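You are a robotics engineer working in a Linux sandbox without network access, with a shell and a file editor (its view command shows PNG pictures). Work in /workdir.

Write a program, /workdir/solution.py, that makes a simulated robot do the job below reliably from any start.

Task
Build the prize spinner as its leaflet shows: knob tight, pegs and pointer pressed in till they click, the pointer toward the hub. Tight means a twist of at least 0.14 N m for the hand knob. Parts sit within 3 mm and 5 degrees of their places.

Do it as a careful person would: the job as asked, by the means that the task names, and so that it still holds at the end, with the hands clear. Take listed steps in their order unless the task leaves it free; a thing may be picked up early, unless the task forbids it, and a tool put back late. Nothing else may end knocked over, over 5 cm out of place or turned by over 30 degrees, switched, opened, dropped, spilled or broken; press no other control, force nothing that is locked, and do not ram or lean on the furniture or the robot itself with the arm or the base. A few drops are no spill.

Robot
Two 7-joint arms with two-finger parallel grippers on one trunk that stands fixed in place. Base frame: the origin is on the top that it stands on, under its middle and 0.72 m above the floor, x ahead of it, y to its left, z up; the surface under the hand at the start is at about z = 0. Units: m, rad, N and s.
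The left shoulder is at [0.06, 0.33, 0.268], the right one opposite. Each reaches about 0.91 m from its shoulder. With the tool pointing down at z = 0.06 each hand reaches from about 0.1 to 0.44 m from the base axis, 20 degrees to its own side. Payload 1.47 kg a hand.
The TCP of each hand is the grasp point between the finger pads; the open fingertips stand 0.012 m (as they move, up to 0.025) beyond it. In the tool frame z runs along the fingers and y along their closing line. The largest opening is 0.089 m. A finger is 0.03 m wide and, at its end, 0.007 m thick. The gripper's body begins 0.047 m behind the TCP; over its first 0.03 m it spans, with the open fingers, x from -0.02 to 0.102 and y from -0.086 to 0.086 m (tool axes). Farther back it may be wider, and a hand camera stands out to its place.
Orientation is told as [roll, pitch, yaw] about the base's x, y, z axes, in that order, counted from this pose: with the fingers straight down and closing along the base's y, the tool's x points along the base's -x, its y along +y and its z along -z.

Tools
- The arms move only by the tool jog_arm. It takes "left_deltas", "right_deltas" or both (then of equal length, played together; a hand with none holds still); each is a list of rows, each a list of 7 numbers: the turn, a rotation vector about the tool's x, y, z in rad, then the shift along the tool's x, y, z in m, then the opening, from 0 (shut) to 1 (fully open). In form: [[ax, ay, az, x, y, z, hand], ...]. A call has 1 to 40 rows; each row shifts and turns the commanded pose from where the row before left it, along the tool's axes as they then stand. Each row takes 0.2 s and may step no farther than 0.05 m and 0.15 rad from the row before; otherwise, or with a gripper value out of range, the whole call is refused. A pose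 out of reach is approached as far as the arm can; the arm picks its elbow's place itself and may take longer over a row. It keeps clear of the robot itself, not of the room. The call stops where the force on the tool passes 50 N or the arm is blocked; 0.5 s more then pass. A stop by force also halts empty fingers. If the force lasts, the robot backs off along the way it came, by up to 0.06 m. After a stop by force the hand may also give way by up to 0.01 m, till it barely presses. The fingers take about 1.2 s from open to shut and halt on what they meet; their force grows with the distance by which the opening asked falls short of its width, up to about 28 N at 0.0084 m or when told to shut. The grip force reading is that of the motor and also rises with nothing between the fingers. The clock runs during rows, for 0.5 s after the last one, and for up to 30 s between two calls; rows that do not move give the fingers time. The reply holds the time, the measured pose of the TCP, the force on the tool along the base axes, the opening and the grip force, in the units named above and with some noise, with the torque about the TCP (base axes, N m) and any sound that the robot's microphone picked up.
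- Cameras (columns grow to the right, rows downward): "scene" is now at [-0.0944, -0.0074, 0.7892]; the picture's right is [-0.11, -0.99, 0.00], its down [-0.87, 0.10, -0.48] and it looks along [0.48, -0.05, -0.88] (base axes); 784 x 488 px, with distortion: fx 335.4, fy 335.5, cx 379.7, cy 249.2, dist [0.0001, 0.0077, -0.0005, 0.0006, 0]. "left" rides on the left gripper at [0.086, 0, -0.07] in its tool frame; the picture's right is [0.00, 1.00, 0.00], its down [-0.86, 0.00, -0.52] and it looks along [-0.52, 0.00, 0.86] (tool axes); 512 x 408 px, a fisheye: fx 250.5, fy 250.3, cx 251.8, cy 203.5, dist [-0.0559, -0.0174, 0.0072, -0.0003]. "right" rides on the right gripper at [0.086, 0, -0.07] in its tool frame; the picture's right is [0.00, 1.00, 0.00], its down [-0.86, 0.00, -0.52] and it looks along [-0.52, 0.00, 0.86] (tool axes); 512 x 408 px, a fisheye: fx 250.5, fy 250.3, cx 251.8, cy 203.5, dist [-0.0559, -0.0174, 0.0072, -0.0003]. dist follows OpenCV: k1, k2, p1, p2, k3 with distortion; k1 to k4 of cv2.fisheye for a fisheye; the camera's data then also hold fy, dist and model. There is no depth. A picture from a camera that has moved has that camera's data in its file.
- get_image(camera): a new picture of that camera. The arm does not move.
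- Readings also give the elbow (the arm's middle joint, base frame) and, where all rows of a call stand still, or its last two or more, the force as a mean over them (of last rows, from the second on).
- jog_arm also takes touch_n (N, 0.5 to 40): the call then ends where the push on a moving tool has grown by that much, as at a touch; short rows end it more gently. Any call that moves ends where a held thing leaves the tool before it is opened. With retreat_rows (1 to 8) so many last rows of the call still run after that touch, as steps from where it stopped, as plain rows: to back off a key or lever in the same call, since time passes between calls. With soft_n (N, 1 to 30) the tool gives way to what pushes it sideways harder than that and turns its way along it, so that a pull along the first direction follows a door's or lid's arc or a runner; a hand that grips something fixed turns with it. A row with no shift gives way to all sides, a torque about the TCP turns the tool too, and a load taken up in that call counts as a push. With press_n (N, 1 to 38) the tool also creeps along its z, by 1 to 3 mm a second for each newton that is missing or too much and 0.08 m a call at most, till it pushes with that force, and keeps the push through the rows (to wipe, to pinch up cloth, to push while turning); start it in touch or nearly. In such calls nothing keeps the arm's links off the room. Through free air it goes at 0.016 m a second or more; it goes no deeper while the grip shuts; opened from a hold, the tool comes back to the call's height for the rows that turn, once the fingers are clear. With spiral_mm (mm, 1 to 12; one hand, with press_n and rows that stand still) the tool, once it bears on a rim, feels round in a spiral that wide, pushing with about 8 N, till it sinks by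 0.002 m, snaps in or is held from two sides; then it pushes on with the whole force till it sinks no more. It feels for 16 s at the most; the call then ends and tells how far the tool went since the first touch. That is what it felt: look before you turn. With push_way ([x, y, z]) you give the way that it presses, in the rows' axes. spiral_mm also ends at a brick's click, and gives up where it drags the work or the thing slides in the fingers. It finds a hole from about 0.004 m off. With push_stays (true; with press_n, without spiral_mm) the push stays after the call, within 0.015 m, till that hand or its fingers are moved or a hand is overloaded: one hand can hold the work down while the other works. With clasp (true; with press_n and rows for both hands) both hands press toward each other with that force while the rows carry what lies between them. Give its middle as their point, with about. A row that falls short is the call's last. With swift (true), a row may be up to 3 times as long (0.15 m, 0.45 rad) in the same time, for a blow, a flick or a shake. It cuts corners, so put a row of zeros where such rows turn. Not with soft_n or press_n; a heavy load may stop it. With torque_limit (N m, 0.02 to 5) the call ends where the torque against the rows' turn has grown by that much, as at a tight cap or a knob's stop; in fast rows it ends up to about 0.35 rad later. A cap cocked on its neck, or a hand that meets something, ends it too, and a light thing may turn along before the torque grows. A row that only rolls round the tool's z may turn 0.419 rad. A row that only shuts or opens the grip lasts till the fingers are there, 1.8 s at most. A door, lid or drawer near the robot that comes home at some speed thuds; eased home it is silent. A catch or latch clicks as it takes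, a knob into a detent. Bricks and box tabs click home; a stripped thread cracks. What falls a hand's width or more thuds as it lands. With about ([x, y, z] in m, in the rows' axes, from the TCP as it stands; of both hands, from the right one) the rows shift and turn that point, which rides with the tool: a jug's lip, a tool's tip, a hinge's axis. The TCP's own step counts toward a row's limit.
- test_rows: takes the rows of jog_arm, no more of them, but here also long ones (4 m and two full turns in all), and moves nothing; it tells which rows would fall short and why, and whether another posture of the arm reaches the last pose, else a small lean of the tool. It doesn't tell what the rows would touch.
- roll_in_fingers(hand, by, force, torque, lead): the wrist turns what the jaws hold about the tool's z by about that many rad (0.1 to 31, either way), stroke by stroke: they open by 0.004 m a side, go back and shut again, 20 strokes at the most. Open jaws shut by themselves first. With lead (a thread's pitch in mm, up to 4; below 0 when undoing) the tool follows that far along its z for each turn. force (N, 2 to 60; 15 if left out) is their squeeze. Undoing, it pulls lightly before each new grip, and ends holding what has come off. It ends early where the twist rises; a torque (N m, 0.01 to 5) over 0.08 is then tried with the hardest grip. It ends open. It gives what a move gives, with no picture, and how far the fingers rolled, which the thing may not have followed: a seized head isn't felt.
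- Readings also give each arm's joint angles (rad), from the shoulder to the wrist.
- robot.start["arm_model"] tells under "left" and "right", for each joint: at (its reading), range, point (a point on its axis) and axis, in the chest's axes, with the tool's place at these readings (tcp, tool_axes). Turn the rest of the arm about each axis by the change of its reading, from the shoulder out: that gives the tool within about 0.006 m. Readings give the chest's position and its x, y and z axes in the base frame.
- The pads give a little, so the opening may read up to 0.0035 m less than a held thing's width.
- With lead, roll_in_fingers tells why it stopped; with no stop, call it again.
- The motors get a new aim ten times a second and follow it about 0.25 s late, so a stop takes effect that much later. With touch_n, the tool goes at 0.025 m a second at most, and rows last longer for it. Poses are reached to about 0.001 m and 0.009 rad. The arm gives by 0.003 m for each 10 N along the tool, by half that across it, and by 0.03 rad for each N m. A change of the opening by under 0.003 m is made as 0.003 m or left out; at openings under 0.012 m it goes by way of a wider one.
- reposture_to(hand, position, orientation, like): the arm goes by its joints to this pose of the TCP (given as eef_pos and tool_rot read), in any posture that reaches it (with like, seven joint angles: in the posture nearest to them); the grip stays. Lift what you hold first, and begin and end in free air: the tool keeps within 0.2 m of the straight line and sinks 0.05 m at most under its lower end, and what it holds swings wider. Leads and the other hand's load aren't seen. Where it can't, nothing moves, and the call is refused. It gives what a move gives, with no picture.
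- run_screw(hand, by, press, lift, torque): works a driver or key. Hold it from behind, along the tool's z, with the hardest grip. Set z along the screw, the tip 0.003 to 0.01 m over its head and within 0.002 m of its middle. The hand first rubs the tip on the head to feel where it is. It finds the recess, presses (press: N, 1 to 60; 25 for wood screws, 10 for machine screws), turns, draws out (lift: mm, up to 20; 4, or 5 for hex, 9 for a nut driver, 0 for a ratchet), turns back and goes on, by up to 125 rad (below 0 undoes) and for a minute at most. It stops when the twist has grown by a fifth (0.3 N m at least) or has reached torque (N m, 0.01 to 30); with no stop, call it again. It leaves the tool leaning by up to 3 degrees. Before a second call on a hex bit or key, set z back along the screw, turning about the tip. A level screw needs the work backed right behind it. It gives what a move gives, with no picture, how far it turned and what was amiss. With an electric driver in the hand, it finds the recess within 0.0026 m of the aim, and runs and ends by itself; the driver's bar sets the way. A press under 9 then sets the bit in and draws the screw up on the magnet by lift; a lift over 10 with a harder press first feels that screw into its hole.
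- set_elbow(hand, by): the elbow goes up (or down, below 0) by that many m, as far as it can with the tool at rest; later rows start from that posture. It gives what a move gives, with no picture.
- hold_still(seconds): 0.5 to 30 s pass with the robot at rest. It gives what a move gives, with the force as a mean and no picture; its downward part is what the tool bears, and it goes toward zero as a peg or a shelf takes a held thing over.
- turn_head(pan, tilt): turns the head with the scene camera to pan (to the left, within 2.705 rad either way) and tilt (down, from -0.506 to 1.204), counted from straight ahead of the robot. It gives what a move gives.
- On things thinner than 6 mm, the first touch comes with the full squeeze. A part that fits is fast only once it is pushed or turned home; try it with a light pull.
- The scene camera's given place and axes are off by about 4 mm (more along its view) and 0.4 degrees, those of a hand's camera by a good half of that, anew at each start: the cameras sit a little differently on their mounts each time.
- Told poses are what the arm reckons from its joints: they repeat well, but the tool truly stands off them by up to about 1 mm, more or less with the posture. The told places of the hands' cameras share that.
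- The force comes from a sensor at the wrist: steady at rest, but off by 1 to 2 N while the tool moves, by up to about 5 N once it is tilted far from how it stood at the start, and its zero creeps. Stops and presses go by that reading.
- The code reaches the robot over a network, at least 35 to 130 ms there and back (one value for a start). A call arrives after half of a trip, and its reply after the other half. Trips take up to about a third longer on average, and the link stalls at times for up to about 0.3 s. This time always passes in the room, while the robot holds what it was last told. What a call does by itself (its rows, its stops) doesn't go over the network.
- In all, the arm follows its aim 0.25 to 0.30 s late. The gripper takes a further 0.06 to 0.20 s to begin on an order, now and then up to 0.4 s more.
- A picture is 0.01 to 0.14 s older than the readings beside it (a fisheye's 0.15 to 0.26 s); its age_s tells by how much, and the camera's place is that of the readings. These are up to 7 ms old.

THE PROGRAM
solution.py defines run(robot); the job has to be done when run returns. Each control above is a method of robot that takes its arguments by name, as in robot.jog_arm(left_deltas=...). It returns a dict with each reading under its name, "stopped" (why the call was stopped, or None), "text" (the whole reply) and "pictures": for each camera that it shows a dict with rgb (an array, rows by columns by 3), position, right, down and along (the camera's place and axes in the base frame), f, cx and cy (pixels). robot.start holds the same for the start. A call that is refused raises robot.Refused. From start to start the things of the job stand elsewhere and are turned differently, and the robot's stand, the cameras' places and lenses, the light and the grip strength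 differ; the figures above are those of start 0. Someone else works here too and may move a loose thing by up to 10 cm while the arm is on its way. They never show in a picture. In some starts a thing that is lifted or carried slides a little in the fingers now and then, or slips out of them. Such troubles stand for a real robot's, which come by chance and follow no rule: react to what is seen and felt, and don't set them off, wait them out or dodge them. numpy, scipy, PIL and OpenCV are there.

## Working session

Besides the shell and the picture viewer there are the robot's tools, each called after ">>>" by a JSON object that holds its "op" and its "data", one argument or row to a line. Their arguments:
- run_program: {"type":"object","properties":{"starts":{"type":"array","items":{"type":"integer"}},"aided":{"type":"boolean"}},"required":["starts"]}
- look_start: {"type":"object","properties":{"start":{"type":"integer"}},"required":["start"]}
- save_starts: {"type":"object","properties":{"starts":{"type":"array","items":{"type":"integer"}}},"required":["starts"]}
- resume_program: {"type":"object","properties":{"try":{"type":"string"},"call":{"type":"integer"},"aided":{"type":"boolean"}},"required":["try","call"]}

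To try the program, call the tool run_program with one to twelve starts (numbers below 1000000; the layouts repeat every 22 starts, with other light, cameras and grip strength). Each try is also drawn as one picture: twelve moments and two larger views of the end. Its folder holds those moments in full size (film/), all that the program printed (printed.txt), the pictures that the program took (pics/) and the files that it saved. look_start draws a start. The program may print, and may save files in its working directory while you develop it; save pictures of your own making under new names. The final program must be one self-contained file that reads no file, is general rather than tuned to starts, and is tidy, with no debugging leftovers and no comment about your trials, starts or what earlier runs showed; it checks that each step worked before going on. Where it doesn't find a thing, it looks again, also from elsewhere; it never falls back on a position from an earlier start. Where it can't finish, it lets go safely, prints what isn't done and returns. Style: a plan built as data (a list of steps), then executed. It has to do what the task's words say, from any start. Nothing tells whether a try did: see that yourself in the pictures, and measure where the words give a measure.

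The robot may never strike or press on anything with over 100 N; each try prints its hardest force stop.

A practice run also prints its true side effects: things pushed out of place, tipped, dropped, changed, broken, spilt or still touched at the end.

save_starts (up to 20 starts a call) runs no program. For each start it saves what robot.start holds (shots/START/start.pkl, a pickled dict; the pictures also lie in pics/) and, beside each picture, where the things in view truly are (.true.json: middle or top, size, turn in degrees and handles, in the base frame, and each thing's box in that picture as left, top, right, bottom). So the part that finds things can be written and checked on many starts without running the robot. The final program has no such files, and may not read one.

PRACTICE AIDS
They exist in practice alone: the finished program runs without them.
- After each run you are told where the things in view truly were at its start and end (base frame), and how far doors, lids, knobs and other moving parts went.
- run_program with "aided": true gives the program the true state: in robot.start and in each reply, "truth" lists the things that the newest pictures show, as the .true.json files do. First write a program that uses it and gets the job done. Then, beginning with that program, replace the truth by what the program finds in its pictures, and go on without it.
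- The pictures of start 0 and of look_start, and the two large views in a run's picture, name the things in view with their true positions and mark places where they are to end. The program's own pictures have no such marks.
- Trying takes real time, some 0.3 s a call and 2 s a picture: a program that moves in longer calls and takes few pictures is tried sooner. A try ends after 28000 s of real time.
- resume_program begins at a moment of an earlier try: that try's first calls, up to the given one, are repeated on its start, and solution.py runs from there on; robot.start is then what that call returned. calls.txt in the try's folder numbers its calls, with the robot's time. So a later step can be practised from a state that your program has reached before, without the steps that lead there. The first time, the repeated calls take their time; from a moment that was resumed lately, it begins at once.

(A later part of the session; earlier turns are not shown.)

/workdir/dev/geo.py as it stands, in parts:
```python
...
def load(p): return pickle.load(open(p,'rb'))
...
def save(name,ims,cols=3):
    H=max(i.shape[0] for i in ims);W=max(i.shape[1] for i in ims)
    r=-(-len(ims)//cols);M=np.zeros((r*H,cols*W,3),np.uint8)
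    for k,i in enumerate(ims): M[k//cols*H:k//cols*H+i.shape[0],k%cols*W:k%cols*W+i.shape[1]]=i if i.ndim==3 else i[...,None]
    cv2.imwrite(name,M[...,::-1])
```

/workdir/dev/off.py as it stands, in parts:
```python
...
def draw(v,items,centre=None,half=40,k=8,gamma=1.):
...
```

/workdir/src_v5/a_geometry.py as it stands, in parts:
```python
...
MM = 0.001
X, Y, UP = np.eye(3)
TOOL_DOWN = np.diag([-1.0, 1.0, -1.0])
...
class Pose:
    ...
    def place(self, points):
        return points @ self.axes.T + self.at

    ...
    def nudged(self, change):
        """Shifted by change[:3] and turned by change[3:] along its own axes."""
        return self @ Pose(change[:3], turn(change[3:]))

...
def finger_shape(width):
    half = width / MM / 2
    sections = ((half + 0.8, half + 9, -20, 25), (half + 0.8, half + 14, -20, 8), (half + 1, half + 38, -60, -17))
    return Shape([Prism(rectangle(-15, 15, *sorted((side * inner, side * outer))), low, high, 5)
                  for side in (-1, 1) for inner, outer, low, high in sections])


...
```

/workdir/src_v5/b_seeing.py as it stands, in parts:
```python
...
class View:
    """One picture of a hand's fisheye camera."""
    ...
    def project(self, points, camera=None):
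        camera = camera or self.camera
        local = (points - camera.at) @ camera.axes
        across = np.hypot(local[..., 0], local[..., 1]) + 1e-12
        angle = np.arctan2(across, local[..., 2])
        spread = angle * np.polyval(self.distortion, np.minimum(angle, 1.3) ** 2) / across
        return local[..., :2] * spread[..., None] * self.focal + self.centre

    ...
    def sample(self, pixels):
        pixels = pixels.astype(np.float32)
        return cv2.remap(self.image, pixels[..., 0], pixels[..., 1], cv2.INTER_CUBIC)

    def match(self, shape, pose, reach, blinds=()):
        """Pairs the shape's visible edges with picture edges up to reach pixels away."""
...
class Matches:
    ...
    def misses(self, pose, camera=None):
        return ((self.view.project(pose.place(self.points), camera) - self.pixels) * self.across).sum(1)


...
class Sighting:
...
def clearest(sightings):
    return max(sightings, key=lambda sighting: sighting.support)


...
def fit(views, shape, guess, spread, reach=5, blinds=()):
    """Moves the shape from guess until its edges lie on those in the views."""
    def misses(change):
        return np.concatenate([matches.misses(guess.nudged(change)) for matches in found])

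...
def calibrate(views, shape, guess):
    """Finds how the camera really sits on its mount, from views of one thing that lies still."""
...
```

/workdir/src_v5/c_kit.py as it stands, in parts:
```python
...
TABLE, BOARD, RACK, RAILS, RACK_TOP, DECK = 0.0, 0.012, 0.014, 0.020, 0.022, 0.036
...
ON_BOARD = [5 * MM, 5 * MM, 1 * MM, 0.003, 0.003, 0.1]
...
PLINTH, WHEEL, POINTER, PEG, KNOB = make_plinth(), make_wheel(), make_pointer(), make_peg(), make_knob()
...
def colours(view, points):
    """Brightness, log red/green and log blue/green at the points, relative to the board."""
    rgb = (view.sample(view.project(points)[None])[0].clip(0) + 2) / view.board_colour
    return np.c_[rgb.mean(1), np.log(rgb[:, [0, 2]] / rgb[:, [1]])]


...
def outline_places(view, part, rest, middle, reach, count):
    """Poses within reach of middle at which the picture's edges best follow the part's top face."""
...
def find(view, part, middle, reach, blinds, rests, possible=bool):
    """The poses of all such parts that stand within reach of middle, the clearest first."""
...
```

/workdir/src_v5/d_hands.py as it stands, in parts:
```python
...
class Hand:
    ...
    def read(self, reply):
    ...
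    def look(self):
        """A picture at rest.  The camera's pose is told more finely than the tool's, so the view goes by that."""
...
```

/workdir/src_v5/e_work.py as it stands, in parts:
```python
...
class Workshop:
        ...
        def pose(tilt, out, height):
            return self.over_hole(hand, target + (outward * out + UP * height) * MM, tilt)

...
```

```bash
cd /workdir && sed -n '/== press in the pointer/,$p' runs/046_start16/printed.txt | grep -v '^$' | cut -c1-200 | head -120
```

```text
== press in the pointer (call 523, look 95, t 934)
    found pointer [(367.7, -234.9, 14.0, 0.86)]
    found pointer [(367.9, -235.0, 14.0, 0.83)]
    found pointer [(367.9, -235.0, 14.0, 0.83)]
   grasp: 4 free 0
    found pointer [(367.5, -235.2, 14.0, 0.9)]
   foot [ 367.9074 -235.1989   14.5153]
    found pointer [(367.5, -235.2, 14.0, 0.9)]
   grasp: 4 free 0
  gripped 0.0221 [0.252  0.0273 0.1   ]
   centred by 0.26089174625468226
   slid? 0.3400232997426123 0.37192532420158386
   hold pointer [-0.0974  0.0096  0.6925] [0. 0. 0.] sup 0.40 118 tw 0.34
   tenon [-0.9392  1.1097  0.0006] 0.4293484687805176
  socket [276.3141 -73.2813  36.7888] -1.0648196326860124 1.0 28
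     tap 0 [ 0.6  0.2 -1. ] 0.0
     tap 0 [ 0.6  0.5 -1.7] 0.6
     tap 0 [ 0.7  0.5 -1.7] 2.9
     tap 1 [ 0.9  0.8 -1.7] 2.3
     tap 2 [ 0.4  0.2 -1.7] 2.4
     tap 3 [ 0.6  1.  -2. ] 4.4
     tap 4 [ 0.6  0.  -1.9] 3.0
     tap 5 [ 1.5  0.1 -1.8] 2.6
     tap 6 [ 0.6  1.2 -1.9] 3.2
     tap 7 [ 0.4 -0.3 -2. ] 3.3
     tap 8 [ 1.8  0.3 -1.7] 3.8
     tap 9 [ 0.6  0.8 -1.9] 2.5
     tap 10 [ 1.2 -0.8 -1.9] 3.0
     tap 11 [ 0.8  1.1 -2. ] 2.7
     tap 12 [-0.2 -0.2 -2.4] 2.9
     tap 13 [ 2.   0.5 -1.8] 2.3
     tap 14 [-0.1  1.3 -1.9] 2.4
     tap 15 [ 0.7 -0.5 -2. ] 2.8
     tap 16 [ 1.4  1.1 -1.9] 3.4
     tap 17 [-0.5  0.4 -2.1] 2.8
     tap 18 [ 1.6 -0.4 -2.1] 2.8
     tap 19 [ 1.1  2.2 -2. ] 3.2
     tap 20 [ 0.4 -0.3 -2. ] 2.7
     tap 21 [ 1.6  0.2 -2. ] 2.9
     tap 22 [-0.3  0.9 -1.8] 2.7
     tap 23 [ 1.3 -0.8 -2. ] 3.6
     tap 24 [ 1.4  1.7 -1.9] 3.7
     tap 25 [-0.3  0.1 -2.1] 2.2
     tap 26 [ 2.3  0.5 -1.9] 2.7
     tap 27 [ 0.1  1.6 -2.1] 3.1
     tap 28 [ 0.2 -1.  -2.1] 3.0
     tap 29 [ 1.5  1.1 -1.9] 3.0
     tap 30 [-0.5  0.9 -2. ] 2.8
     tap 31 [ 1.6 -0.4 -1.7] 2.3
     tap 32 [ 0.3  1.8 -1.9] 2.8
     tap 33 [-0.2 -0.3 -2.2] 2.5
     tap 34 [ 1.8  0.4 -1.9] 3.2
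     tap 35 [-0.3  1.7 -1.9] 2.5
press in the pointer: the pointer missed its socket
   follow [276.0379 -72.8131  59.7689] yaw -1.21 tilt 0.02 sup 0.90 122
   survey 0 True 0.00 0.86
   survey 1 True 0.00 1.00
   survey 2 True 0.00 1.00
   survey 3 True 0.00 1.00
   survey 4 True 0.00 1.00
   survey 5 True 0.00 1.00
   survey 6 True 0.00 1.00
   survey 7 True 0.00 1.00
   plinth yaw -1.13
   slid? -0.7518725421585236 0.3791408836841583
   hold pointer [0.07   0.0441 7.0173] [0. 0. 0.] sup 0.35 116 tw -0.75
press in the pointer: the pointer does not sit right in the fingers
   follow [276.0533 -72.7014  59.7736] yaw -1.20 tilt 0.01 sup 0.91 122
   survey 0 True 0.00 0.85
   survey 1 True 0.00 1.00
   survey 2 True 0.00 1.00
   survey 3 True 0.00 1.00
   survey 4 True 0.00 1.00
   survey 5 True 0.00 1.00
   survey 6 True 0.00 1.00
   survey 7 True 0.00 1.00
   plinth yaw -1.09
   slid? -0.8801555505831724 0.3834927976131439
   hold pointer [0.2624 0.0144 5.3037] [0. 0. 0.] sup 0.38 116 tw -0.88
press in the pointer: the pointer does not sit right in the fingers
     tap 0 [0.8 0.1 1.8] 4.3
     tap 1 [ 0.8 -0.   1.7] 4.7
     tap 2 [ 0.7 -0.8  1.3] 4.9
     tap 3 [1.1 0.1 1.7] 4.6
     tap 4 [ 0.2 -0.8  1. ] 4.6
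     tap 5 [ 0.9 -0.6  1.5] 5.0
     tap 6 [0.7 0.9 2.3] 7.3
     tap 7 [ 0.5 -0.8  1.2] 1.7
     tap 8 [ 0.8 -0.   1.9] 3.5
     tap 9 [-0.5  0.1  1.9] 3.5
     tap 10 [ 0.7 -1.3  1.6] 3.5
     tap 11 [0.8 0.6 2.1] 5.4
     tap 12 [-0.1 -0.4  1.4] 0.9
     tap 12 [-0.  -0.4  1.3] 2.7
     tap 13 [ 0.8 -0.4  1.3] 4.4
     tap 14 [-0.4  0.9  2.5] 5.1
     tap 15 [ 0.6 -1.3  1.8] 0.4
     tap 15 [ 0.7 -0.9  1.3] 4.0
     tap 16 [0.9 0.8 2.1] 4.7
     tap 17 [-0.2 -0.1  1.5] 3.9
     tap 18 [ 0.9 -1.1  1.5] 4.5
     tap 19 [0.  1.2 2.2] 5.0
     tap 20 [ 0.4 -0.7  1.2] 1.8
     tap 21 [ 1.1 -0.   1.8] 4.5
     tap 22 [-0.3  1.2  2. ] 4.7
     tap 23 [ 0.8 -1.   1.4] 3.9
     tap 24 [1.4 1.3 2.2] 4.7
     tap 25 [-0.9 -0.2  2.1] 5.2
     tap 26 [ 1.2 -0.5  1.6] 3.2
     tap 27 [-0.3  0.9  2.1] 3.8
     tap 28 [ 0.1 -1.2  1.6] 1.9
     tap 29 [1.2 0.7 2.2] 2.6
     tap 30 [-0.7  0.4  2.1] 2.9
     tap 31 [ 1.  -1.2  1.7] 0.8
     tap 31 [ 0.9 -1.1  1.5] 4.7
     tap 32 [0.5 1.2 2.2] 5.6
     tap 33 [-1.  -0.6  2.1] 3.3
     tap 34 [ 1.6 -0.2  1.9] 2.9
     tap 35 [-1.   1.4  2.4] 3.3
   put back [-1.3518  1.1721 10.1424] stopped in row 4 (right hand): the force on the tool changed by as much as was asked; the commanded pose now lies on the row's line, as far along as the tool got
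```

```bash
cd /workdir && cat dev/off.py; sed -n '/== put the washer/,$p' runs/046_start19/printed.txt | grep -v '^$' | cut -c1-200 | head -40; grep -h calibrate runs/04[6]_start*/printed.txt runs/039*/printed.txt | awk '{print $2, $NF}' | tr '\n' ' '
```

```text
import sys,glob,pickle,re
sys.path.insert(0,'/workdir/dev')
for f in sorted(glob.glob('/workdir/src/[a-c]*.py')): exec(open(f).read())
from geo import save
np.set_printoptions(precision=2,suppress=True,linewidth=220)
def loadview(path,mount=np.zeros(6)):
    p,r,tr=pickle.load(open(path,'rb')); side='left' if 'left' in path.split('/')[-1] else 'right'
    tool=Pose(np.array(r[side+'_eef_pos']),Rotation.from_euler('xyz',r[side+'_tool_rot']).as_matrix()@TOOL_DOWN)
    v=View(p,tool,mount); v.blinds.append((finger_shape(r[side+'_width']),tool)); v.truth=tr; v.side=side; v.reply=r; return v
def look(run,n,mount=np.zeros(6)): return loadview(glob.glob(f'/workdir/runs/{run}/look{n:03d}_*.pkl')[0],mount)
def oldview(path,side,width,mount=np.zeros(6)):
    p,r=pickle.load(open(path,'rb'))
    A=np.array([[0,1,0],[-.857,0,-.515],[-.515,0,.857]]).T
    u,_,vt=np.linalg.svd(np.array([p['right'],p['down'],p['along']]).T); R=(u@vt)@A.T
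    tool=Pose(np.array(p['position'])-R@[.086,0,-.07],R)
    v=View(p,tool,mount); v.blinds.append((finger_shape(width),tool)); v.truth=r.get('truth'); return v
def draw(v,items,centre=None,half=40,k=8,gamma=1.):
    im=(255*(np.clip(v.image,0,255)/255)**gamma).astype(np.uint8)
    if centre is None: c=np.array([256,204]); x0,y0=0,0; crop=im
    else:
        c=v.project(centre[None])[0].round().astype(int); x0,y0=c-half
        crop=cv2.copyMakeBorder(im,200,200,200,200,cv2.BORDER_CONSTANT)[y0+200:y0+200+2*half,x0+200:x0+200+2*half]
    crop=cv2.resize(crop,None,fx=k,fy=k,interpolation=cv2.INTER_CUBIC)
    for shape,pose,*bl in items:
        m=v.match(shape,pose,1.5,*bl)
        for p,q,w in zip(v.project(pose.place(m.points)),m.pixels,m.weights):
            a=tuple(int(t) for t in (p-[x0,y0]+.5)*k); b=tuple(int(t) for t in (q-[x0,y0]+.5)*k)
            cv2.circle(crop,a,1,(0,255,0) if w>.3 else (255,0,255),-1)
            if w>.3 and k>3: cv2.line(crop,a,b,(0,255,255),1)
    return crop
== put the washer on the axle (call 105, look 27, t 149)
    found washer [(369.3, -400.1, 12.0, 1.0)]
    found washer [(366.3, -397.1, 20.0, 0.9)]
   grasp: 40 free 0
    found washer [(365.2, -397.5, 20.0, 0.67)]
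   foot [ 366.1881 -397.513    21.2709]
    found washer [(365.2, -397.5, 20.0, 0.67)]
   grasp: 40 free 0
  gripped 0.0261 [ 0.955  -0.2516  0.3   ]
   centred by -0.21336084484802065
   hold washer [ 0.4019 -0.      0.0001] [-0.      1.3136  0.    ] sup 0.62 50 tw 0.31
   ~ 119 jog_arm ['stopped in row 1 (right hand): the held thing left the tool; the commanded pose is now the measured one']
put the washer on the axle: the washer slipped out of the fingers
   follow [283.7097 -78.0226  60.1035] yaw -0.75 tilt 0.02 sup 0.95 244
   survey 0 False 0.00 0.31
   survey 1 False 0.00 0.18
   survey 2 False 0.00 0.18
   survey 3 False 0.00 0.36
   survey 4 False 0.00 0.29
   survey 5 False 0.00 0.07
   survey 6 False 0.00 0.06
   survey 7 False 0.00 0.27
   plinth yaw -1.33
put the washer on the axle: the washer is nowhere to be seen
   follow [283.8188 -77.5987  60.0968] yaw -0.75 tilt 0.03 sup 0.95 244
   survey 0 False 0.00 0.35
   survey 1 False 0.00 0.16
   survey 2 False 0.00 0.13
   survey 3 False 0.00 0.27
   survey 4 False 0.00 0.30
   survey 5 False 0.00 0.08
   survey 6 False 0.00 0.08
   survey 7 False 0.00 0.28
   plinth yaw -1.32
put the washer on the axle: the washer is nowhere to be seen
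   follow [283.6999 -77.573   60.0946] yaw -0.72 tilt 0.04 sup 0.95 244
   survey 0 False 0.00 0.32
   survey 1 False 0.00 0.13
   survey 2 False 0.00 0.16
   survey 3 False 0.00 0.30
left 0.27092511536728536 right 0.13632965056629054 left 0.20100148512053229 right 0.12795496162090592 left 0.20521163126506606 right 0.13874428147200354 left 0.13089284480206384 right 0.16581658221944953 left 0.12752089644328285 right 0.24369278676468153 left 0.4161766104740514 left 0.40154542819543193 left 0.3938526404679687 left 0.42435838614623367 left 0.4103950149813054 left 0.3936434910658308 left 0.4281390769594225 left 0.1535997037163064 right 0.15718877356910527 left 0.15155439931324274 right 0.2898020984536684 left 0.14504587021635126 right 0.1377338594613425 left 0.1415475575830445 right 0.21732239719344634 left 0.1287591117028559 right 0.20118884364361728 left 0.15728007944047118 right 0.152940996541288 left 0.29819748369666405 right 0.16756564797482887 left 0.15967263818658747 right 0.13395590663363138 left 0.20205288140502004 right 0.21939212617148657 left 0.23869585871714324 right 0.14621706839148416 
```

View /workdir/runs/046_start19/film.png

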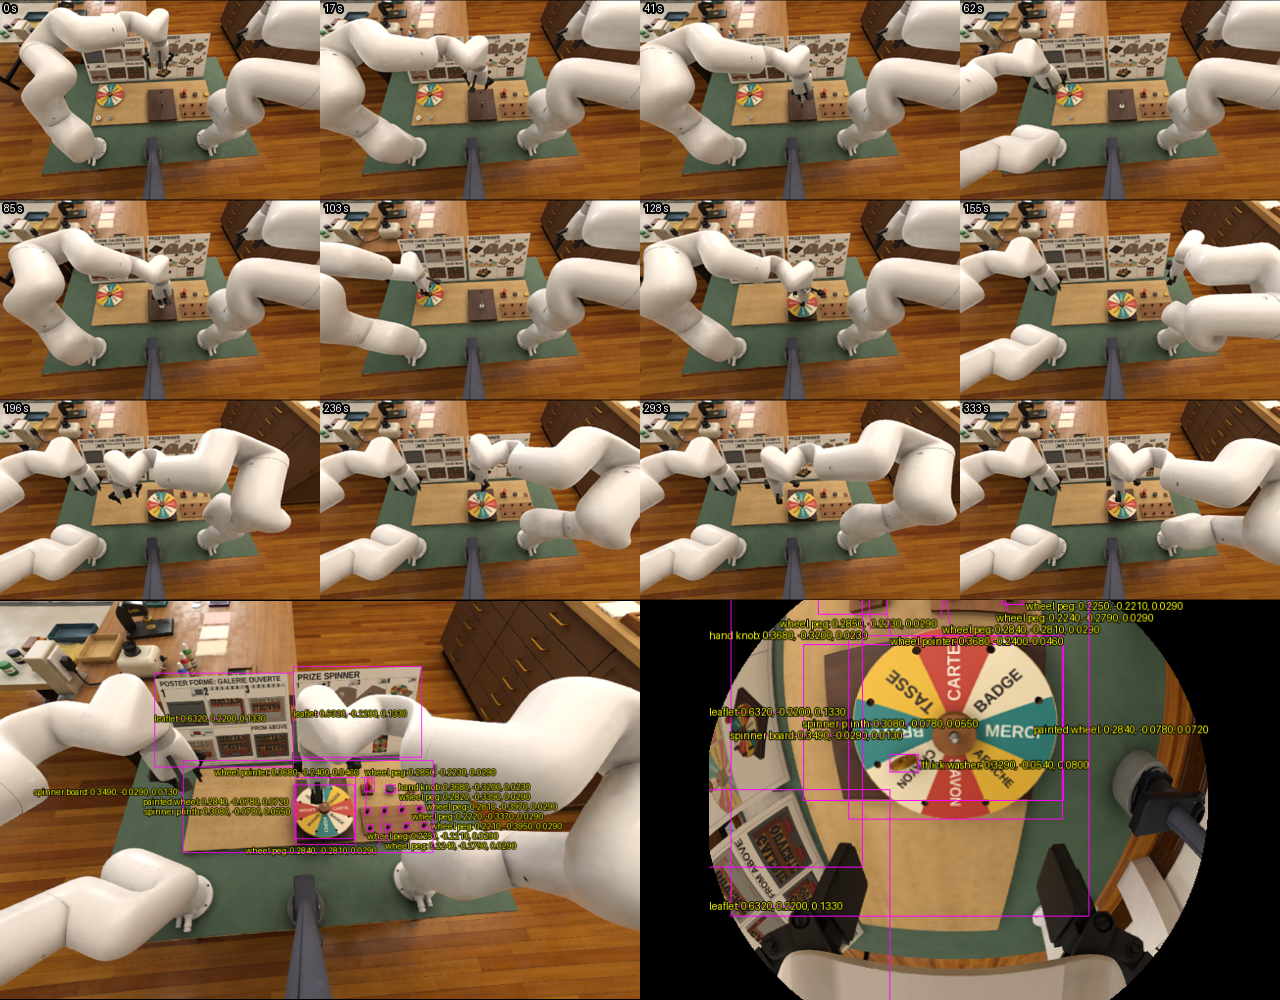

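```bash
cd /workdir && cat dev/geo.py | head -30; cat > /tmp/t1.py <<'E'
exec(open('/workdir/dev/shop.py').read())
run='046_start17'
vs=[look(run,n) for n in (1,2,3,4)]
g=find(vs[0],WHEEL,np.array([.415,.273,0]),.05,[],[BOARD])[0]
m,w,miss=calibrate(vs,WHEEL.shape,g); print(m,miss)
vs=[look(run,n,m) for n in (1,2,3,4)]
ims=[draw(v,[(WHEEL.shape,w)],w.at+UP*.01,half=150,k=3) for v in vs[:2]]
save(np.hstack(ims),'c1')
for v in vs:
    mm=v.match(WHEEL.shape,w,1.5); r=mm.misses(w)
    rad=np.hypot(*mm.points[:,:2].T)/MM
    for name,sel in (('bore',rad<6),('hub',(rad>15)&(rad<20)),('holes',(rad>75)&(rad<85)),('lines',((rad>40)&(rad<75))|(rad>85))):
        print(name,sel.sum(),'%.2f %.2f'%(np.mean(r[sel]),np.median(abs(r[sel]))),end=' | ')
    print()
E
python3 /tmp/t1.py
```

```text
import numpy as np, cv2, pickle
def load(p): return pickle.load(open(p,'rb'))
def axes(c):
    M=np.array([c['right'],c['down'],c['along']],float); u,s,vt=np.linalg.svd(M); return u@vt
def project(c,P):
    P=np.asarray(P,float); q=(P-np.array(c['position']))@axes(c).T
    k=c['dist']
    if c['model']=='fisheye':
        r=np.hypot(q[...,0],q[...,1])+1e-12; th=np.arctan2(r,q[...,2]); t2=th*th
        d=th*(1+t2*(k[0]+t2*(k[1]+t2*(k[2]+t2*k[3]))))/r
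        return np.stack([c['f']*q[...,0]*d+c['cx'],c['fy']*q[...,1]*d+c['cy']],-1)
    x=q[...,0]/q[...,2];y=q[...,1]/q[...,2];r2=x*x+y*y;d=1+r2*(k[0]+r2*(k[1]+r2*k[4]))
    return np.stack([c['f']*(x*d+2*k[2]*x*y+k[3]*(r2+2*x*x))+c['cx'],c['fy']*(y*d+k[2]*(r2+2*y*y)+2*k[3]*x*y)+c['cy']],-1)
def ray(c,uv):
    uv=np.asarray(uv,float); x=(uv[...,0]-c['cx'])/c['f'];y=(uv[...,1]-c['cy'])/c['fy'];k=c['dist']
    if c['model']=='fisheye':
        rd=np.hypot(x,y)+1e-12; th=rd.copy()
        for _ in range(30):
            t2=th*th; th=rd/(1+t2*(k[0]+t2*(k[1]+t2*(k[2]+t2*k[3]))))
        v=np.stack([np.sin(th)*x/rd,np.sin(th)*y/rd,np.cos(th)],-1)
    else:
        v=np.stack([x,y,np.ones_like(x)],-1)
    return v@axes(c)
def plane(c,uv,z):
    d=ray(c,uv);p=np.array(c['position']);return p+d*((z-p[2])/d[...,2])[...,None]
def tri(obs):
    A=np.zeros((3,3));b=np.zeros(3)
    for c,uv in obs:
        d=ray(c,uv);d/=np.linalg.norm(d);M=np.eye(3)-np.outer(d,d);A+=M;b+=M@np.array(c['position'])
    return np.linalg.solve(A,b)Traceback (most recent call last):
  File "/tmp/t1.py", line 4, in <module>
    g=find(vs[0],WHEEL,np.array([.415,.273,0]),.05,[],[BOARD])[0]
      ~~~~~~~~~~~~~~~~~~~~~~~~~~~~~~~~~~~~~~~~~~~~~~~~~~~~~~~~^^^
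IndexError: list index out of range
```

```bash
cd /workdir && grep -n "def save" -A4 dev/geo.py; sed -i 's/^g=find.*/g=settle_wheel(vs[0],Pose(np.array([.415,.273,.012])).spun(-0.02),ON_BOARD); print(g.support); g=g.pose/' /tmp/t1.py; python3 /tmp/t1.py
```

```text
43:def save(name,ims,cols=3):
44-    H=max(i.shape[0] for i in ims);W=max(i.shape[1] for i in ims)
45-    r=-(-len(ims)//cols);M=np.zeros((r*H,cols*W,3),np.uint8)
46-    for k,i in enumerate(ims): M[k//cols*H:k//cols*H+i.shape[0],k%cols*W:k%cols*W+i.shape[1]]=i if i.ndim==3 else i[...,None]
47-    cv2.imwrite(name,M[...,::-1])
0.0
[-0.  0.  0. -0. -0. -0.] 0.43304009499359397Traceback (most recent call last):
  File "/tmp/t1.py", line 8, in <module>
    save(np.hstack(ims),'c1')
    ~~~~^^^^^^^^^^^^^^^^^^^^^
  File "/workdir/dev/geo.py", line 44, in save
    H=max(i.shape[0] for i in ims);W=max(i.shape[1] for i in ims)
  File "/workdir/dev/geo.py", line 44, in <genexpr>
    H=max(i.shape[0] for i in ims);W=max(i.shape[1] for i in ims)
          ^^^^^^^
AttributeError: 'str' object has no attribute 'shape'
```

```bash
cd /workdir && cat > /tmp/t1.py <<'E'
exec(open('/workdir/dev/shop.py').read())
run='046_start17'
vs=[look(run,n) for n in (0,1,2,3,4)]
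g=find(vs[0],WHEEL,np.array([.415,.273,0]),.05,[],[BOARD])[0]
vs=vs[1:]
m,w,miss=calibrate(vs,WHEEL.shape,g); print(m,miss)
vs=[look(run,n,m) for n in (1,2,3,4)]
ims=[draw(v,[(WHEEL.shape,w)],w.at+UP*.01,half=130,k=3) for v in vs[:2]]
save('v/c1.png',ims,2)
for v in vs:
    mm=v.match(WHEEL.shape,w,1.5); r=mm.misses(w)
    rad=np.hypot(*mm.points[:,:2].T)/MM
    for name,sel in (('bore',rad<6),('hub',(rad>15)&(rad<20)),('holes',(rad>75)&(rad<85)),('lines',((rad>40)&(rad<75))|(rad>85))):
        print(name,sel.sum(),'%.2f %.2f'%(np.mean(r[sel]),np.median(abs(r[sel]))),end=' | ')
    print()
E
python3 /tmp/t1.py
```

```text
Traceback (most recent call last):
  File "/tmp/t1.py", line 4, in <module>
    g=find(vs[0],WHEEL,np.array([.415,.273,0]),.05,[],[BOARD])[0]
      ~~~~~~~~~~~~~~~~~~~~~~~~~~~~~~~~~~~~~~~~~~~~~~~~~~~~~~~~^^^
IndexError: list index out of range
```

View /workdir/v/c1.png

```text
The path /workdir/v/c1.png does not exist. Please provide a valid path.
```

```bash
cd /workdir && cat > /tmp/t1.py <<'E'
exec(open('/workdir/dev/shop.py').read())
run='046_start17'
vs=[look(run,n) for n in (0,1,2,3,4,5)]
save('v/c1.png',[v.image.astype(np.uint8) for v in vs],3)
for v in vs:
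    print(v.board_colour, [ (p.at/MM) for p in outline_places(v,WHEEL,BOARD,v.camera.at,.22,4)])
    for p in outline_places(v,WHEEL,BOARD,v.camera.at,.22,1):
        best = clearest(fit([v], WHEEL.shape, p.nudged(np.r_[0, 0, 0, UP * angle]), ON_BOARD, 5) for angle in np.radians([0, -15, 15, -7, 7, 22]))
        print(best.support,best.pose.yaw)
        for pts,lim in WHEEL.swatches: print(colours(v,best.pose.place(pts)).T)
E
python3 /tmp/t1.py
```

```text
[121.  94.  59.] [array([414.4, 273.7,  12. ]), array([294.4, 273.7,  12. ]), array([429.4, 166.2,  12. ]), array([424.4,  86.2,  12. ])]
0.8617259860038757 -0.01619317350215361
[[ 1.19  1.16  1.19  1.16  1.19  1.21  1.24  1.16]
 [-0.55 -0.53 -0.53 -0.52 -0.52 -0.55 -0.48 -0.52]
 [ 0.18  0.19  0.18  0.17  0.18  0.2   0.2   0.19]]
[[ 1.2   1.2   1.22  1.21  1.26  1.27  1.25  1.25]
 [ 1.05  1.06  1.02  1.03  0.96  0.92  0.96  0.93]
 [ 0.01 -0.    0.01  0.01  0.06  0.    0.04 -0.02]]
[131. 102.  64.] [array([413.6, 273.2,  12. ]), array([308.6, 288.2,  12. ]), array([428.6, 165.7,  12. ]), array([438.6, 158.2,  12. ])]
0.8698410987854004 -0.014847948538493892
[[ 1.2   1.14  1.18  1.16  1.16  1.11  1.16  1.11]
 [-0.47 -0.5  -0.48 -0.52 -0.49 -0.52 -0.44 -0.49]
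 [ 0.17  0.17  0.2   0.19  0.18  0.19  0.18  0.17]]
[[ 1.2   1.16  1.22  1.15  1.21  1.21  1.18  1.19]
 [ 0.91  0.96  0.86  0.95  0.87  0.87  0.9   0.89]
 [ 0.06  0.03  0.03 -0.01  0.03  0.03  0.04  0.03]]
[121.  94.  59.] [array([417.3, 274.4,  12. ]), array([294.8, 274.4,  12. ]), array([414.8, 174.4,  12. ]), array([344.8, -73.1,  12. ])]
0.9113395810127258 -0.012543372805293395
[[ 1.16  1.14  1.2   1.12  1.1   1.02  1.14  1.12]
 [-0.52 -0.55 -0.52 -0.53 -0.55 -0.58 -0.54 -0.57]
 [ 0.19  0.18  0.22  0.17  0.17  0.16  0.18  0.17]]
[[ 1.22  1.16  1.2   1.2   1.22  1.25  1.23  1.24]
 [ 1.04  1.1   1.04  1.05  1.03  0.98  1.    0.98]
 [ 0.04 -0.03 -0.03 -0.01 -0.    0.03  0.    0.01]]
[135. 104.  66.] [array([416.1, 273.8,  12. ]), array([293.6, 273.8,  12. ]), array([313.6, 273.8,  12. ]), array([413.6, 171.3,  12. ])]
0.8653463125228882 -0.015441032163810249
[[ 1.17  1.12  1.19  1.19  1.17  1.19  1.21  1.19]
 [-0.55 -0.57 -0.55 -0.51 -0.53 -0.54 -0.5  -0.56]
 [ 0.18  0.15  0.18  0.21  0.18  0.19  0.19  0.16]]
[[ 1.12  1.13  1.12  1.15  1.17  1.19  1.19  1.16]
 [ 0.93  0.93  0.93  0.89  0.88  0.87  0.85  0.86]
 [ 0.    0.04 -0.01 -0.01  0.02  0.07  0.03 -0.02]]
[126.  99.  62.] [array([415.1, 274.4,  12. ]), array([292.6, 274.4,  12. ]), array([307.6, 289.4,  12. ]), array([415.1, 171.9,  12. ])]
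0.8552228808403015 -0.014809289409885263
[[ 1.28  1.16  1.24  1.16  1.17  1.18  1.2   1.17]
 [-0.49 -0.49 -0.49 -0.53 -0.52 -0.58 -0.51 -0.52]
 [ 0.21  0.19  0.2   0.18  0.18  0.16  0.19  0.18]]
[[ 1.2   1.17  1.2   1.21  1.22  1.24  1.24  1.21]
 [ 0.97  1.01  0.97  0.96  0.9   0.9   0.9   0.94]
 [ 0.02  0.02  0.01  0.06 -0.01  0.04  0.03  0.04]]
[139. 108.  69.] [array([413.4, 272.9,  12. ]), array([313.4, 275.4,  12. ]), array([413.4, 172.9,  12. ]), array([428.4, 165.4,  12. ])]
0.8645901679992676 -0.013237250360190406
[[ 1.12  1.12  1.13  1.11  1.11  1.08  1.11  1.08]
 [-0.52 -0.57 -0.5  -0.56 -0.55 -0.53 -0.51 -0.54]
 [ 0.19  0.16  0.19  0.15  0.16  0.19  0.16  0.14]]
[[ 1.1   1.11  1.12  1.11  1.15  1.16  1.12  1.14]
 [ 0.92  0.92  0.92  0.93  0.85  0.84  0.87  0.84]
 [-0.03 -0.    0.02  0.04  0.02  0.05  0.01 -0.02]]
```

View /workdir/v/c1.png

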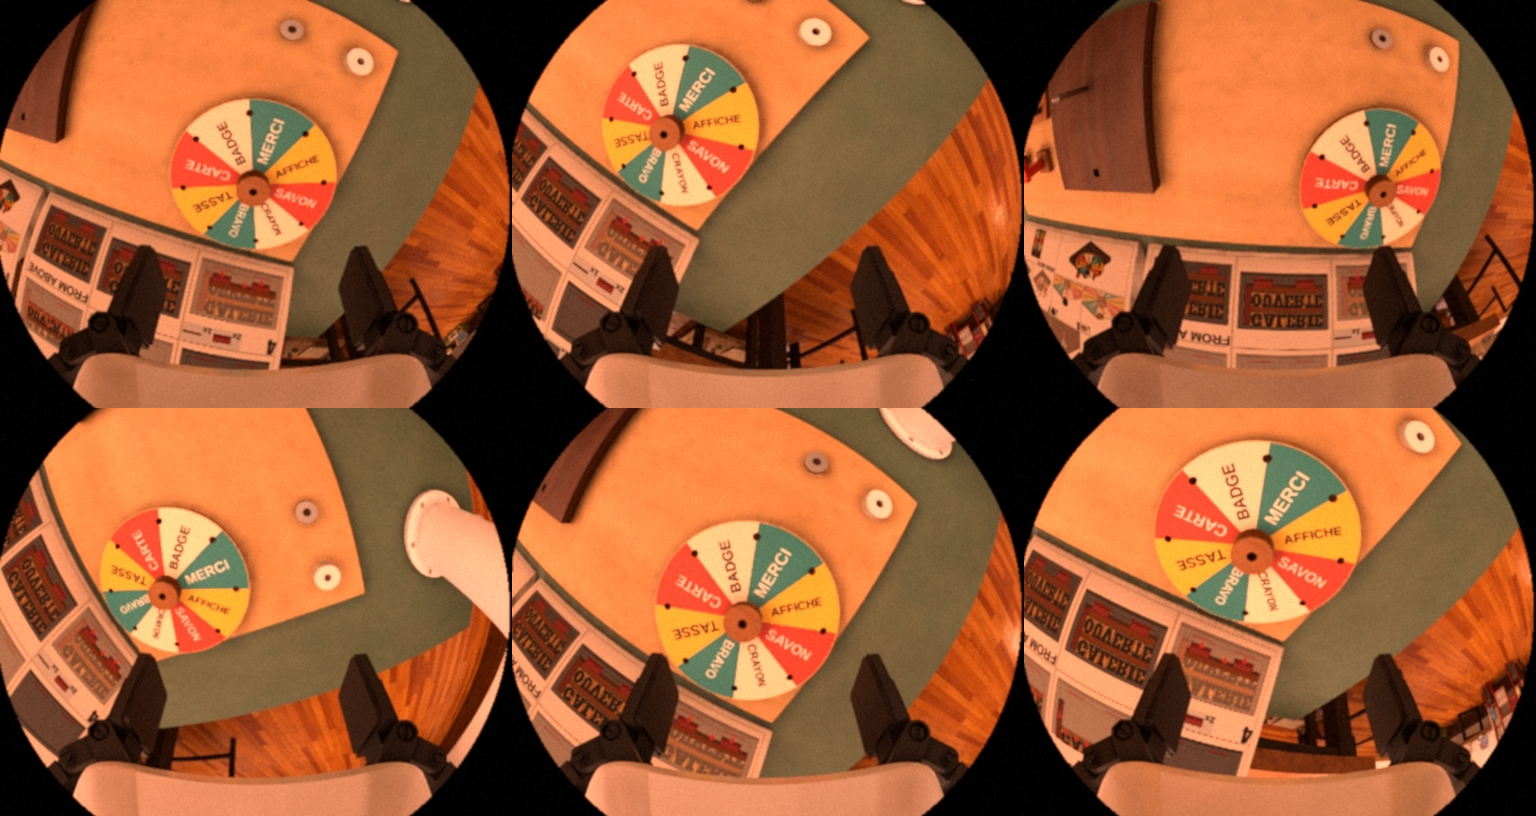

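>>> {"op": "save_starts", "data": {
  "starts": [100,101,102,103,104,105,106,107,108,109,110,111,112,113,114,115,116,117,118,119]
}}

```text
shots/100: start.pkl, pics/000_scene.true.json, pics/000_right.true.json, pics/000_left.true.json
shots/101: start.pkl, pics/000_scene.true.json, pics/000_right.true.json, pics/000_left.true.json
shots/102: start.pkl, pics/000_scene.true.json, pics/000_right.true.json, pics/000_left.true.json
shots/103: start.pkl, pics/000_scene.true.json, pics/000_right.true.json, pics/000_left.true.json
shots/104: start.pkl, pics/000_scene.true.json, pics/000_right.true.json, pics/000_left.true.json
shots/105: start.pkl, pics/000_scene.true.json, pics/000_right.true.json, pics/000_left.true.json
shots/106: start.pkl, pics/000_scene.true.json, pics/000_right.true.json, pics/000_left.true.json
shots/107: start.pkl, pics/000_scene.true.json, pics/000_right.true.json, pics/000_left.true.json
shots/108: start.pkl, pics/000_scene.true.json, pics/000_right.true.json, pics/000_left.true.json
shots/109: start.pkl, pics/000_scene.true.json, pics/000_right.true.json, pics/000_left.true.json
shots/110: start.pkl, pics/000_scene.true.json, pics/000_right.true.json, pics/000_left.true.json
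shots/111: start.pkl, pics/000_scene.true.json, pics/000_right.true.json, pics/000_left.true.json
shots/112: start.pkl, pics/000_scene.true.json, pics/000_right.true.json, pics/000_left.true.json
shots/113: start.pkl, pics/000_scene.true.json, pics/000_right.true.json, pics/000_left.true.json
shots/114: start.pkl, pics/000_scene.true.json, pics/000_right.true.json, pics/000_left.true.json
shots/115: start.pkl, pics/000_scene.true.json, pics/000_right.true.json, pics/000_left.true.json
shots/116: start.pkl, pics/000_scene.true.json, pics/000_right.true.json, pics/000_left.true.json
shots/117: start.pkl, pics/000_scene.true.json, pics/000_right.true.json, pics/000_left.true.json
shots/118: start.pkl, pics/000_scene.true.json, pics/000_right.true.json, pics/000_left.true.json
shots/119: start.pkl, pics/000_scene.true.json, pics/000_right.true.json, pics/000_left.true.json
```

>>> {"op": "save_starts", "data": {
  "starts": [120,121,122,123,124,125,126,127,128,129,130,131,132,133,134,135,136,137,138,139]
}}

```text
shots/120: start.pkl, pics/000_scene.true.json, pics/000_right.true.json, pics/000_left.true.json
shots/121: start.pkl, pics/000_scene.true.json, pics/000_right.true.json, pics/000_left.true.json
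shots/122: start.pkl, pics/000_scene.true.json, pics/000_right.true.json, pics/000_left.true.json
shots/123: start.pkl, pics/000_scene.true.json, pics/000_right.true.json, pics/000_left.true.json
shots/124: start.pkl, pics/000_scene.true.json, pics/000_right.true.json, pics/000_left.true.json
shots/125: start.pkl, pics/000_scene.true.json, pics/000_right.true.json, pics/000_left.true.json
shots/126: start.pkl, pics/000_scene.true.json, pics/000_right.true.json, pics/000_left.true.json
shots/127: start.pkl, pics/000_scene.true.json, pics/000_right.true.json, pics/000_left.true.json
shots/128: start.pkl, pics/000_scene.true.json, pics/000_right.true.json, pics/000_left.true.json
shots/129: start.pkl, pics/000_scene.true.json, pics/000_right.true.json, pics/000_left.true.json
shots/130: start.pkl, pics/000_scene.true.json, pics/000_right.true.json, pics/000_left.true.json
shots/131: start.pkl, pics/000_scene.true.json, pics/000_right.true.json, pics/000_left.true.json
shots/132: start.pkl, pics/000_scene.true.json, pics/000_right.true.json, pics/000_left.true.json
shots/133: start.pkl, pics/000_scene.true.json, pics/000_right.true.json, pics/000_left.true.json
shots/134: start.pkl, pics/000_scene.true.json, pics/000_right.true.json, pics/000_left.true.json
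shots/135: start.pkl, pics/000_scene.true.json, pics/000_right.true.json, pics/000_left.true.json
shots/136: start.pkl, pics/000_scene.true.json, pics/000_right.true.json, pics/000_left.true.json
shots/137: start.pkl, pics/000_scene.true.json, pics/000_right.true.json, pics/000_left.true.json
shots/138: start.pkl, pics/000_scene.true.json, pics/000_right.true.json, pics/000_left.true.json
shots/139: start.pkl, pics/000_scene.true.json, pics/000_right.true.json, pics/000_left.true.json
```

>>> {"op": "save_starts", "data": {
  "starts": [140,141,142,143,144,145,146,147,148,149,150,151,152,153,154,155,156,157,158,159]
}}

```text
shots/140: start.pkl, pics/000_scene.true.json, pics/000_right.true.json, pics/000_left.true.json
shots/141: start.pkl, pics/000_scene.true.json, pics/000_right.true.json, pics/000_left.true.json
shots/142: start.pkl, pics/000_scene.true.json, pics/000_right.true.json, pics/000_left.true.json
shots/143: start.pkl, pics/000_scene.true.json, pics/000_right.true.json, pics/000_left.true.json
shots/144: start.pkl, pics/000_scene.true.json, pics/000_right.true.json, pics/000_left.true.json
shots/145: start.pkl, pics/000_scene.true.json, pics/000_right.true.json, pics/000_left.true.json
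shots/146: start.pkl, pics/000_scene.true.json, pics/000_right.true.json, pics/000_left.true.json
shots/147: start.pkl, pics/000_scene.true.json, pics/000_right.true.json, pics/000_left.true.json
shots/148: start.pkl, pics/000_scene.true.json, pics/000_right.true.json, pics/000_left.true.json
shots/149: start.pkl, pics/000_scene.true.json, pics/000_right.true.json, pics/000_left.true.json
shots/150: start.pkl, pics/000_scene.true.json, pics/000_right.true.json, pics/000_left.true.json
shots/151: start.pkl, pics/000_scene.true.json, pics/000_right.true.json, pics/000_left.true.json
shots/152: start.pkl, pics/000_scene.true.json, pics/000_right.true.json, pics/000_left.true.json
shots/153: start.pkl, pics/000_scene.true.json, pics/000_right.true.json, pics/000_left.true.json
shots/154: start.pkl, pics/000_scene.true.json, pics/000_right.true.json, pics/000_left.true.json
shots/155: start.pkl, pics/000_scene.true.json, pics/000_right.true.json, pics/000_left.true.json
shots/156: start.pkl, pics/000_scene.true.json, pics/000_right.true.json, pics/000_left.true.json
shots/157: start.pkl, pics/000_scene.true.json, pics/000_right.true.json, pics/000_left.true.json
shots/158: start.pkl, pics/000_scene.true.json, pics/000_right.true.json, pics/000_left.true.json
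shots/159: start.pkl, pics/000_scene.true.json, pics/000_right.true.json, pics/000_left.true.json
```

```bash
cd /workdir && ls dev shots | head -150 | tr '\n' ' '; ls shots/17 shots/17/pics; python3 -c "
import json;print(json.load(open('shots/17/pics/000_left.true.json')))" | cut -c1-1500
```

```text
dev: build.sh core0.py core1.py dbg.py e_drag.py e_fric.py e_mess.py e_ptr.py e_snap.py e_top.py e_up.py exp_head.py fit0.py geo.py kin.py lib0.py lib1.py m1.py m2.py meas.py mont.py off.py pr.sh shop.py slide.py st0_8.txt sum.py t1.py t2.py t3.py t4.py t5.py up.py x1.py x10.py x2.py x3.py x4.py x5.py x6.py x7.py x8.py x9.py  shots: 0 1 10 100 101 102 103 104 105 106 107 108 109 11 110 111 112 113 114 115 116 117 118 119 12 120 121 122 123 124 125 126 127 128 129 13 130 131 132 133 134 135 136 137 138 139 14 140 141 142 143 144 145 146 147 148 149 15 150 151 152 153 154 155 156 157 158 159 16 17 18 19 2 20 21 22 23 24 25 26 27 28 29 3 30 31 32 33 34 35 36 37 38 39 4 5 6 7 8 9 shots/17:
pics
start.pkl

shots/17/pics:
000_left.json
000_left.png
000_left.true.json
000_right.json
000_right.png
000_right.true.json
000_scene.json
000_scene.png
000_scene.true.json
{'time_s': 0.0, 'things': [{'name': 'spinner plinth', 'centre': [0.313, -0.079, 0.055], 'size': [0.18, 0.23, 0.086], 'yaw': -91.0, 'tilt': 0, 'foot_top_z': [0.012, 0.098], 'box': [155, 8, 328, 159]}, {'name': 'axle collar', 'centre': [0.243, 0.327, 0.019], 'size': [0.03, 0.03, 0.014], 'yaw': -91.0, 'tilt': 0, 'foot_top_z': [0.012, 0.026], 'box': [446, 68, 466, 93]}, {'name': 'thrust bearing', 'centre': [0.242, 0.252, 0.017], 'size': [0.024, 0.024, 0.009], 'yaw': -91.0, 'tilt': 0, 'foot_top_z': [0.012, 0.021], 'box': [423, 59, 440, 78]}, {'name': 'thick washer', 'centre': [0.374, -0.398, 0.022], 'size': [0.026, 0.026,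 0.004], 'yaw': -91.0, 'tilt': 0, 'foot_top_z': [0.02, 0.024], 'box': [67, 128, 80, 144]}, {'name': 'painted wheel', 'centre': [0.415, 0.273, 0.026], 'size': [0.19, 0.19, 0.027], 'yaw': -91.0, 'tilt': 0, 'foot_top_z': [0.012, 0.039], 'box': [381, 95, 463, 201]}, {'name': 'wheel peg', 'centre': [0.231, -0.223, 0.029], 'size': [0.012, 0.012, 0.03], 'yaw': -1.0, 'tilt': 0, 'foot_top_z': [0.014, 0.044], 'box': [135, 31, 152, 44]}, {'name': 'wheel peg', 'centre': [0.23, -0.281, 0.029], 'size': [0.012, 0.012, 0.03], 'yaw': -1.0, 'tilt': 0, 'foot_top_z': [0.014, 0.044], 'box': [103, 39, 121, 53]}, {'name': 'wheel peg', 'centre': [0.229, -0.339, 0.029], 'size': [0.012, 0.012, 0.03], 'yaw': -1.0, 'tilt': 0, 'foot_top_z': [0.014, 0.044], 'box': [77, 48, 94, 63]}, {'name': 'wheel peg', 'centre': [0.229, -0.397, 0.029], 'size': [0.012, 0.012, 0.03], 'yaw': -1.0, 'tilt': 0, 'f
```

```bash
cd /workdir && cat > dev/shots.py <<'E'
exec(open('/workdir/dev/shop.py').read())
import json,os
STARTS=sorted(int(s) for s in os.listdir('/workdir/shots'))
def shot(s,side):
    st=pickle.load(open(f'/workdir/shots/{s}/start.pkl','rb')); p=st['pictures'][side]
    tool=Pose(np.array(st[side+'_eef_pos']),Rotation.from_euler('xyz',st[side+'_tool_rot']).as_matrix()@TOOL_DOWN)
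    v=View(p,tool,np.zeros(6)); v.blinds.append((finger_shape(st[side+'_width']),tool))
    v.truth=json.load(open(f'/workdir/shots/{s}/pics/000_{side}.true.json'))['things']; v.side=side
    v.all={t['name']:t for c in ('left','right','scene') for t in json.load(open(f'/workdir/shots/{s}/pics/000_{c}.true.json'))['things']}
    return v
E
cat > /tmp/t2.py <<'E'
exec(open('/workdir/dev/shots.py').read())
rows=[]
for s in STARTS:
  for side in ('left','right'):
    v=shot(s,side); pl=np.array(v.all['spinner plinth']['centre'])
    offs=[(.05,.13),(.1,.13),(0,.16),(.13,.16),(.08,.18)] if side=='left' else [(.13,-.2),(.13,-.25),(.13,-.3),(.12,-.22),(.13,-.16)]
    pts=np.array([[pl[0]+a,pl[1]+b,.012] for a,b in offs])
    board=np.median(v.sample(v.project(pts)[None])[0],0)
    body=np.median(v.image[380:400,200:310].reshape(-1,3),0)
    rows.append((s,side=='right',*board,*v.board_colour,*body))
R=np.array(rows); np.save('/tmp/R.npy',R)
b=R[:,2:5]; e=R[:,5:8]; w=R[:,8:11]
lb=np.log(b[:,[0,2]]/b[:,[1]]); lw=np.log(w[:,[0,2]]/w[:,[1]]); le=np.log(e[:,[0,2]]/e[:,[1]])
q=[0,1,5,25,50,75,95,99,100]
print('board',np.percentile(b,q,0).T); print('log board',np.percentile(lb,q,0).T);print('body',np.percentile(w,q,0).T); print('board-body',np.percentile(lb-lw,q,0).T); print('bright',np.percentile(b[:,1]/w[:,1],q))
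bad=(abs(np.log(e/b)).max(1)>.2); print(bad.sum(),len(R)); print(R[bad])
order=np.argsort(lb[:,0]); o2=np.argsort(b[:,1])
pick=[*order[:4],*order[-4:],*o2[:4],*o2[-4:]]
save('v/c2.png',[cv2.resize(shot(int(R[i,0]),'right' if R[i,1] else 'left').image.astype(np.uint8),None,fx=.7,fy=.7,interpolation=cv2.INTER_AREA) for i in pick],4); print([(int(R[i,0]),int(R[i,1])) for i in pick])
E
python3 /tmp/t2.py
```

```text
board [[144.16 150.15 164.56 181.81 196.84 214.36 230.5  250.9  255.08]
 [113.79 127.9  134.72 148.58 161.99 176.3  192.58 203.19 216.82]
 [ 72.22  75.74  85.46  95.67 106.7  118.2  133.24 139.16 141.63]]
log board [[ 0.06  0.1   0.13  0.17  0.19  0.22  0.25  0.3   0.55]
 [-0.66 -0.51 -0.49 -0.45 -0.42 -0.38 -0.33 -0.31 -0.31]]
body [[104.   104.99 113.9  126.75 136.   147.   165.   185.11 254.  ]
 [ 96.   101.99 104.95 117.75 128.   139.   157.05 168.07 246.  ]
 [ 82.    83.99  90.95 102.   114.   127.   147.   159.06 227.  ]]
board-body [[ 0.05  0.09  0.1   0.12  0.13  0.15  0.17  0.19  0.19]
 [-0.39 -0.38 -0.37 -0.33 -0.3  -0.28 -0.23 -0.21 -0.2 ]]
bright [0.88 0.91 0.98 1.14 1.25 1.4  1.56 1.68 1.77]
2 200
[[ 17.     0.   255.05 146.78  75.7  148.   112.    70.   196.   119.    82.  ]
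 [124.     0.   219.65 157.9  101.48 223.   174.   137.   155.   128.   113.  ]]
[(108, 1), (1, 1), (129, 0), (137, 0), (19, 1), (34, 0), (124, 0), (17, 0), (112, 0), (128, 0), (20, 0), (29, 0), (154, 1), (116, 1), (15, 1), (101, 0)]
```

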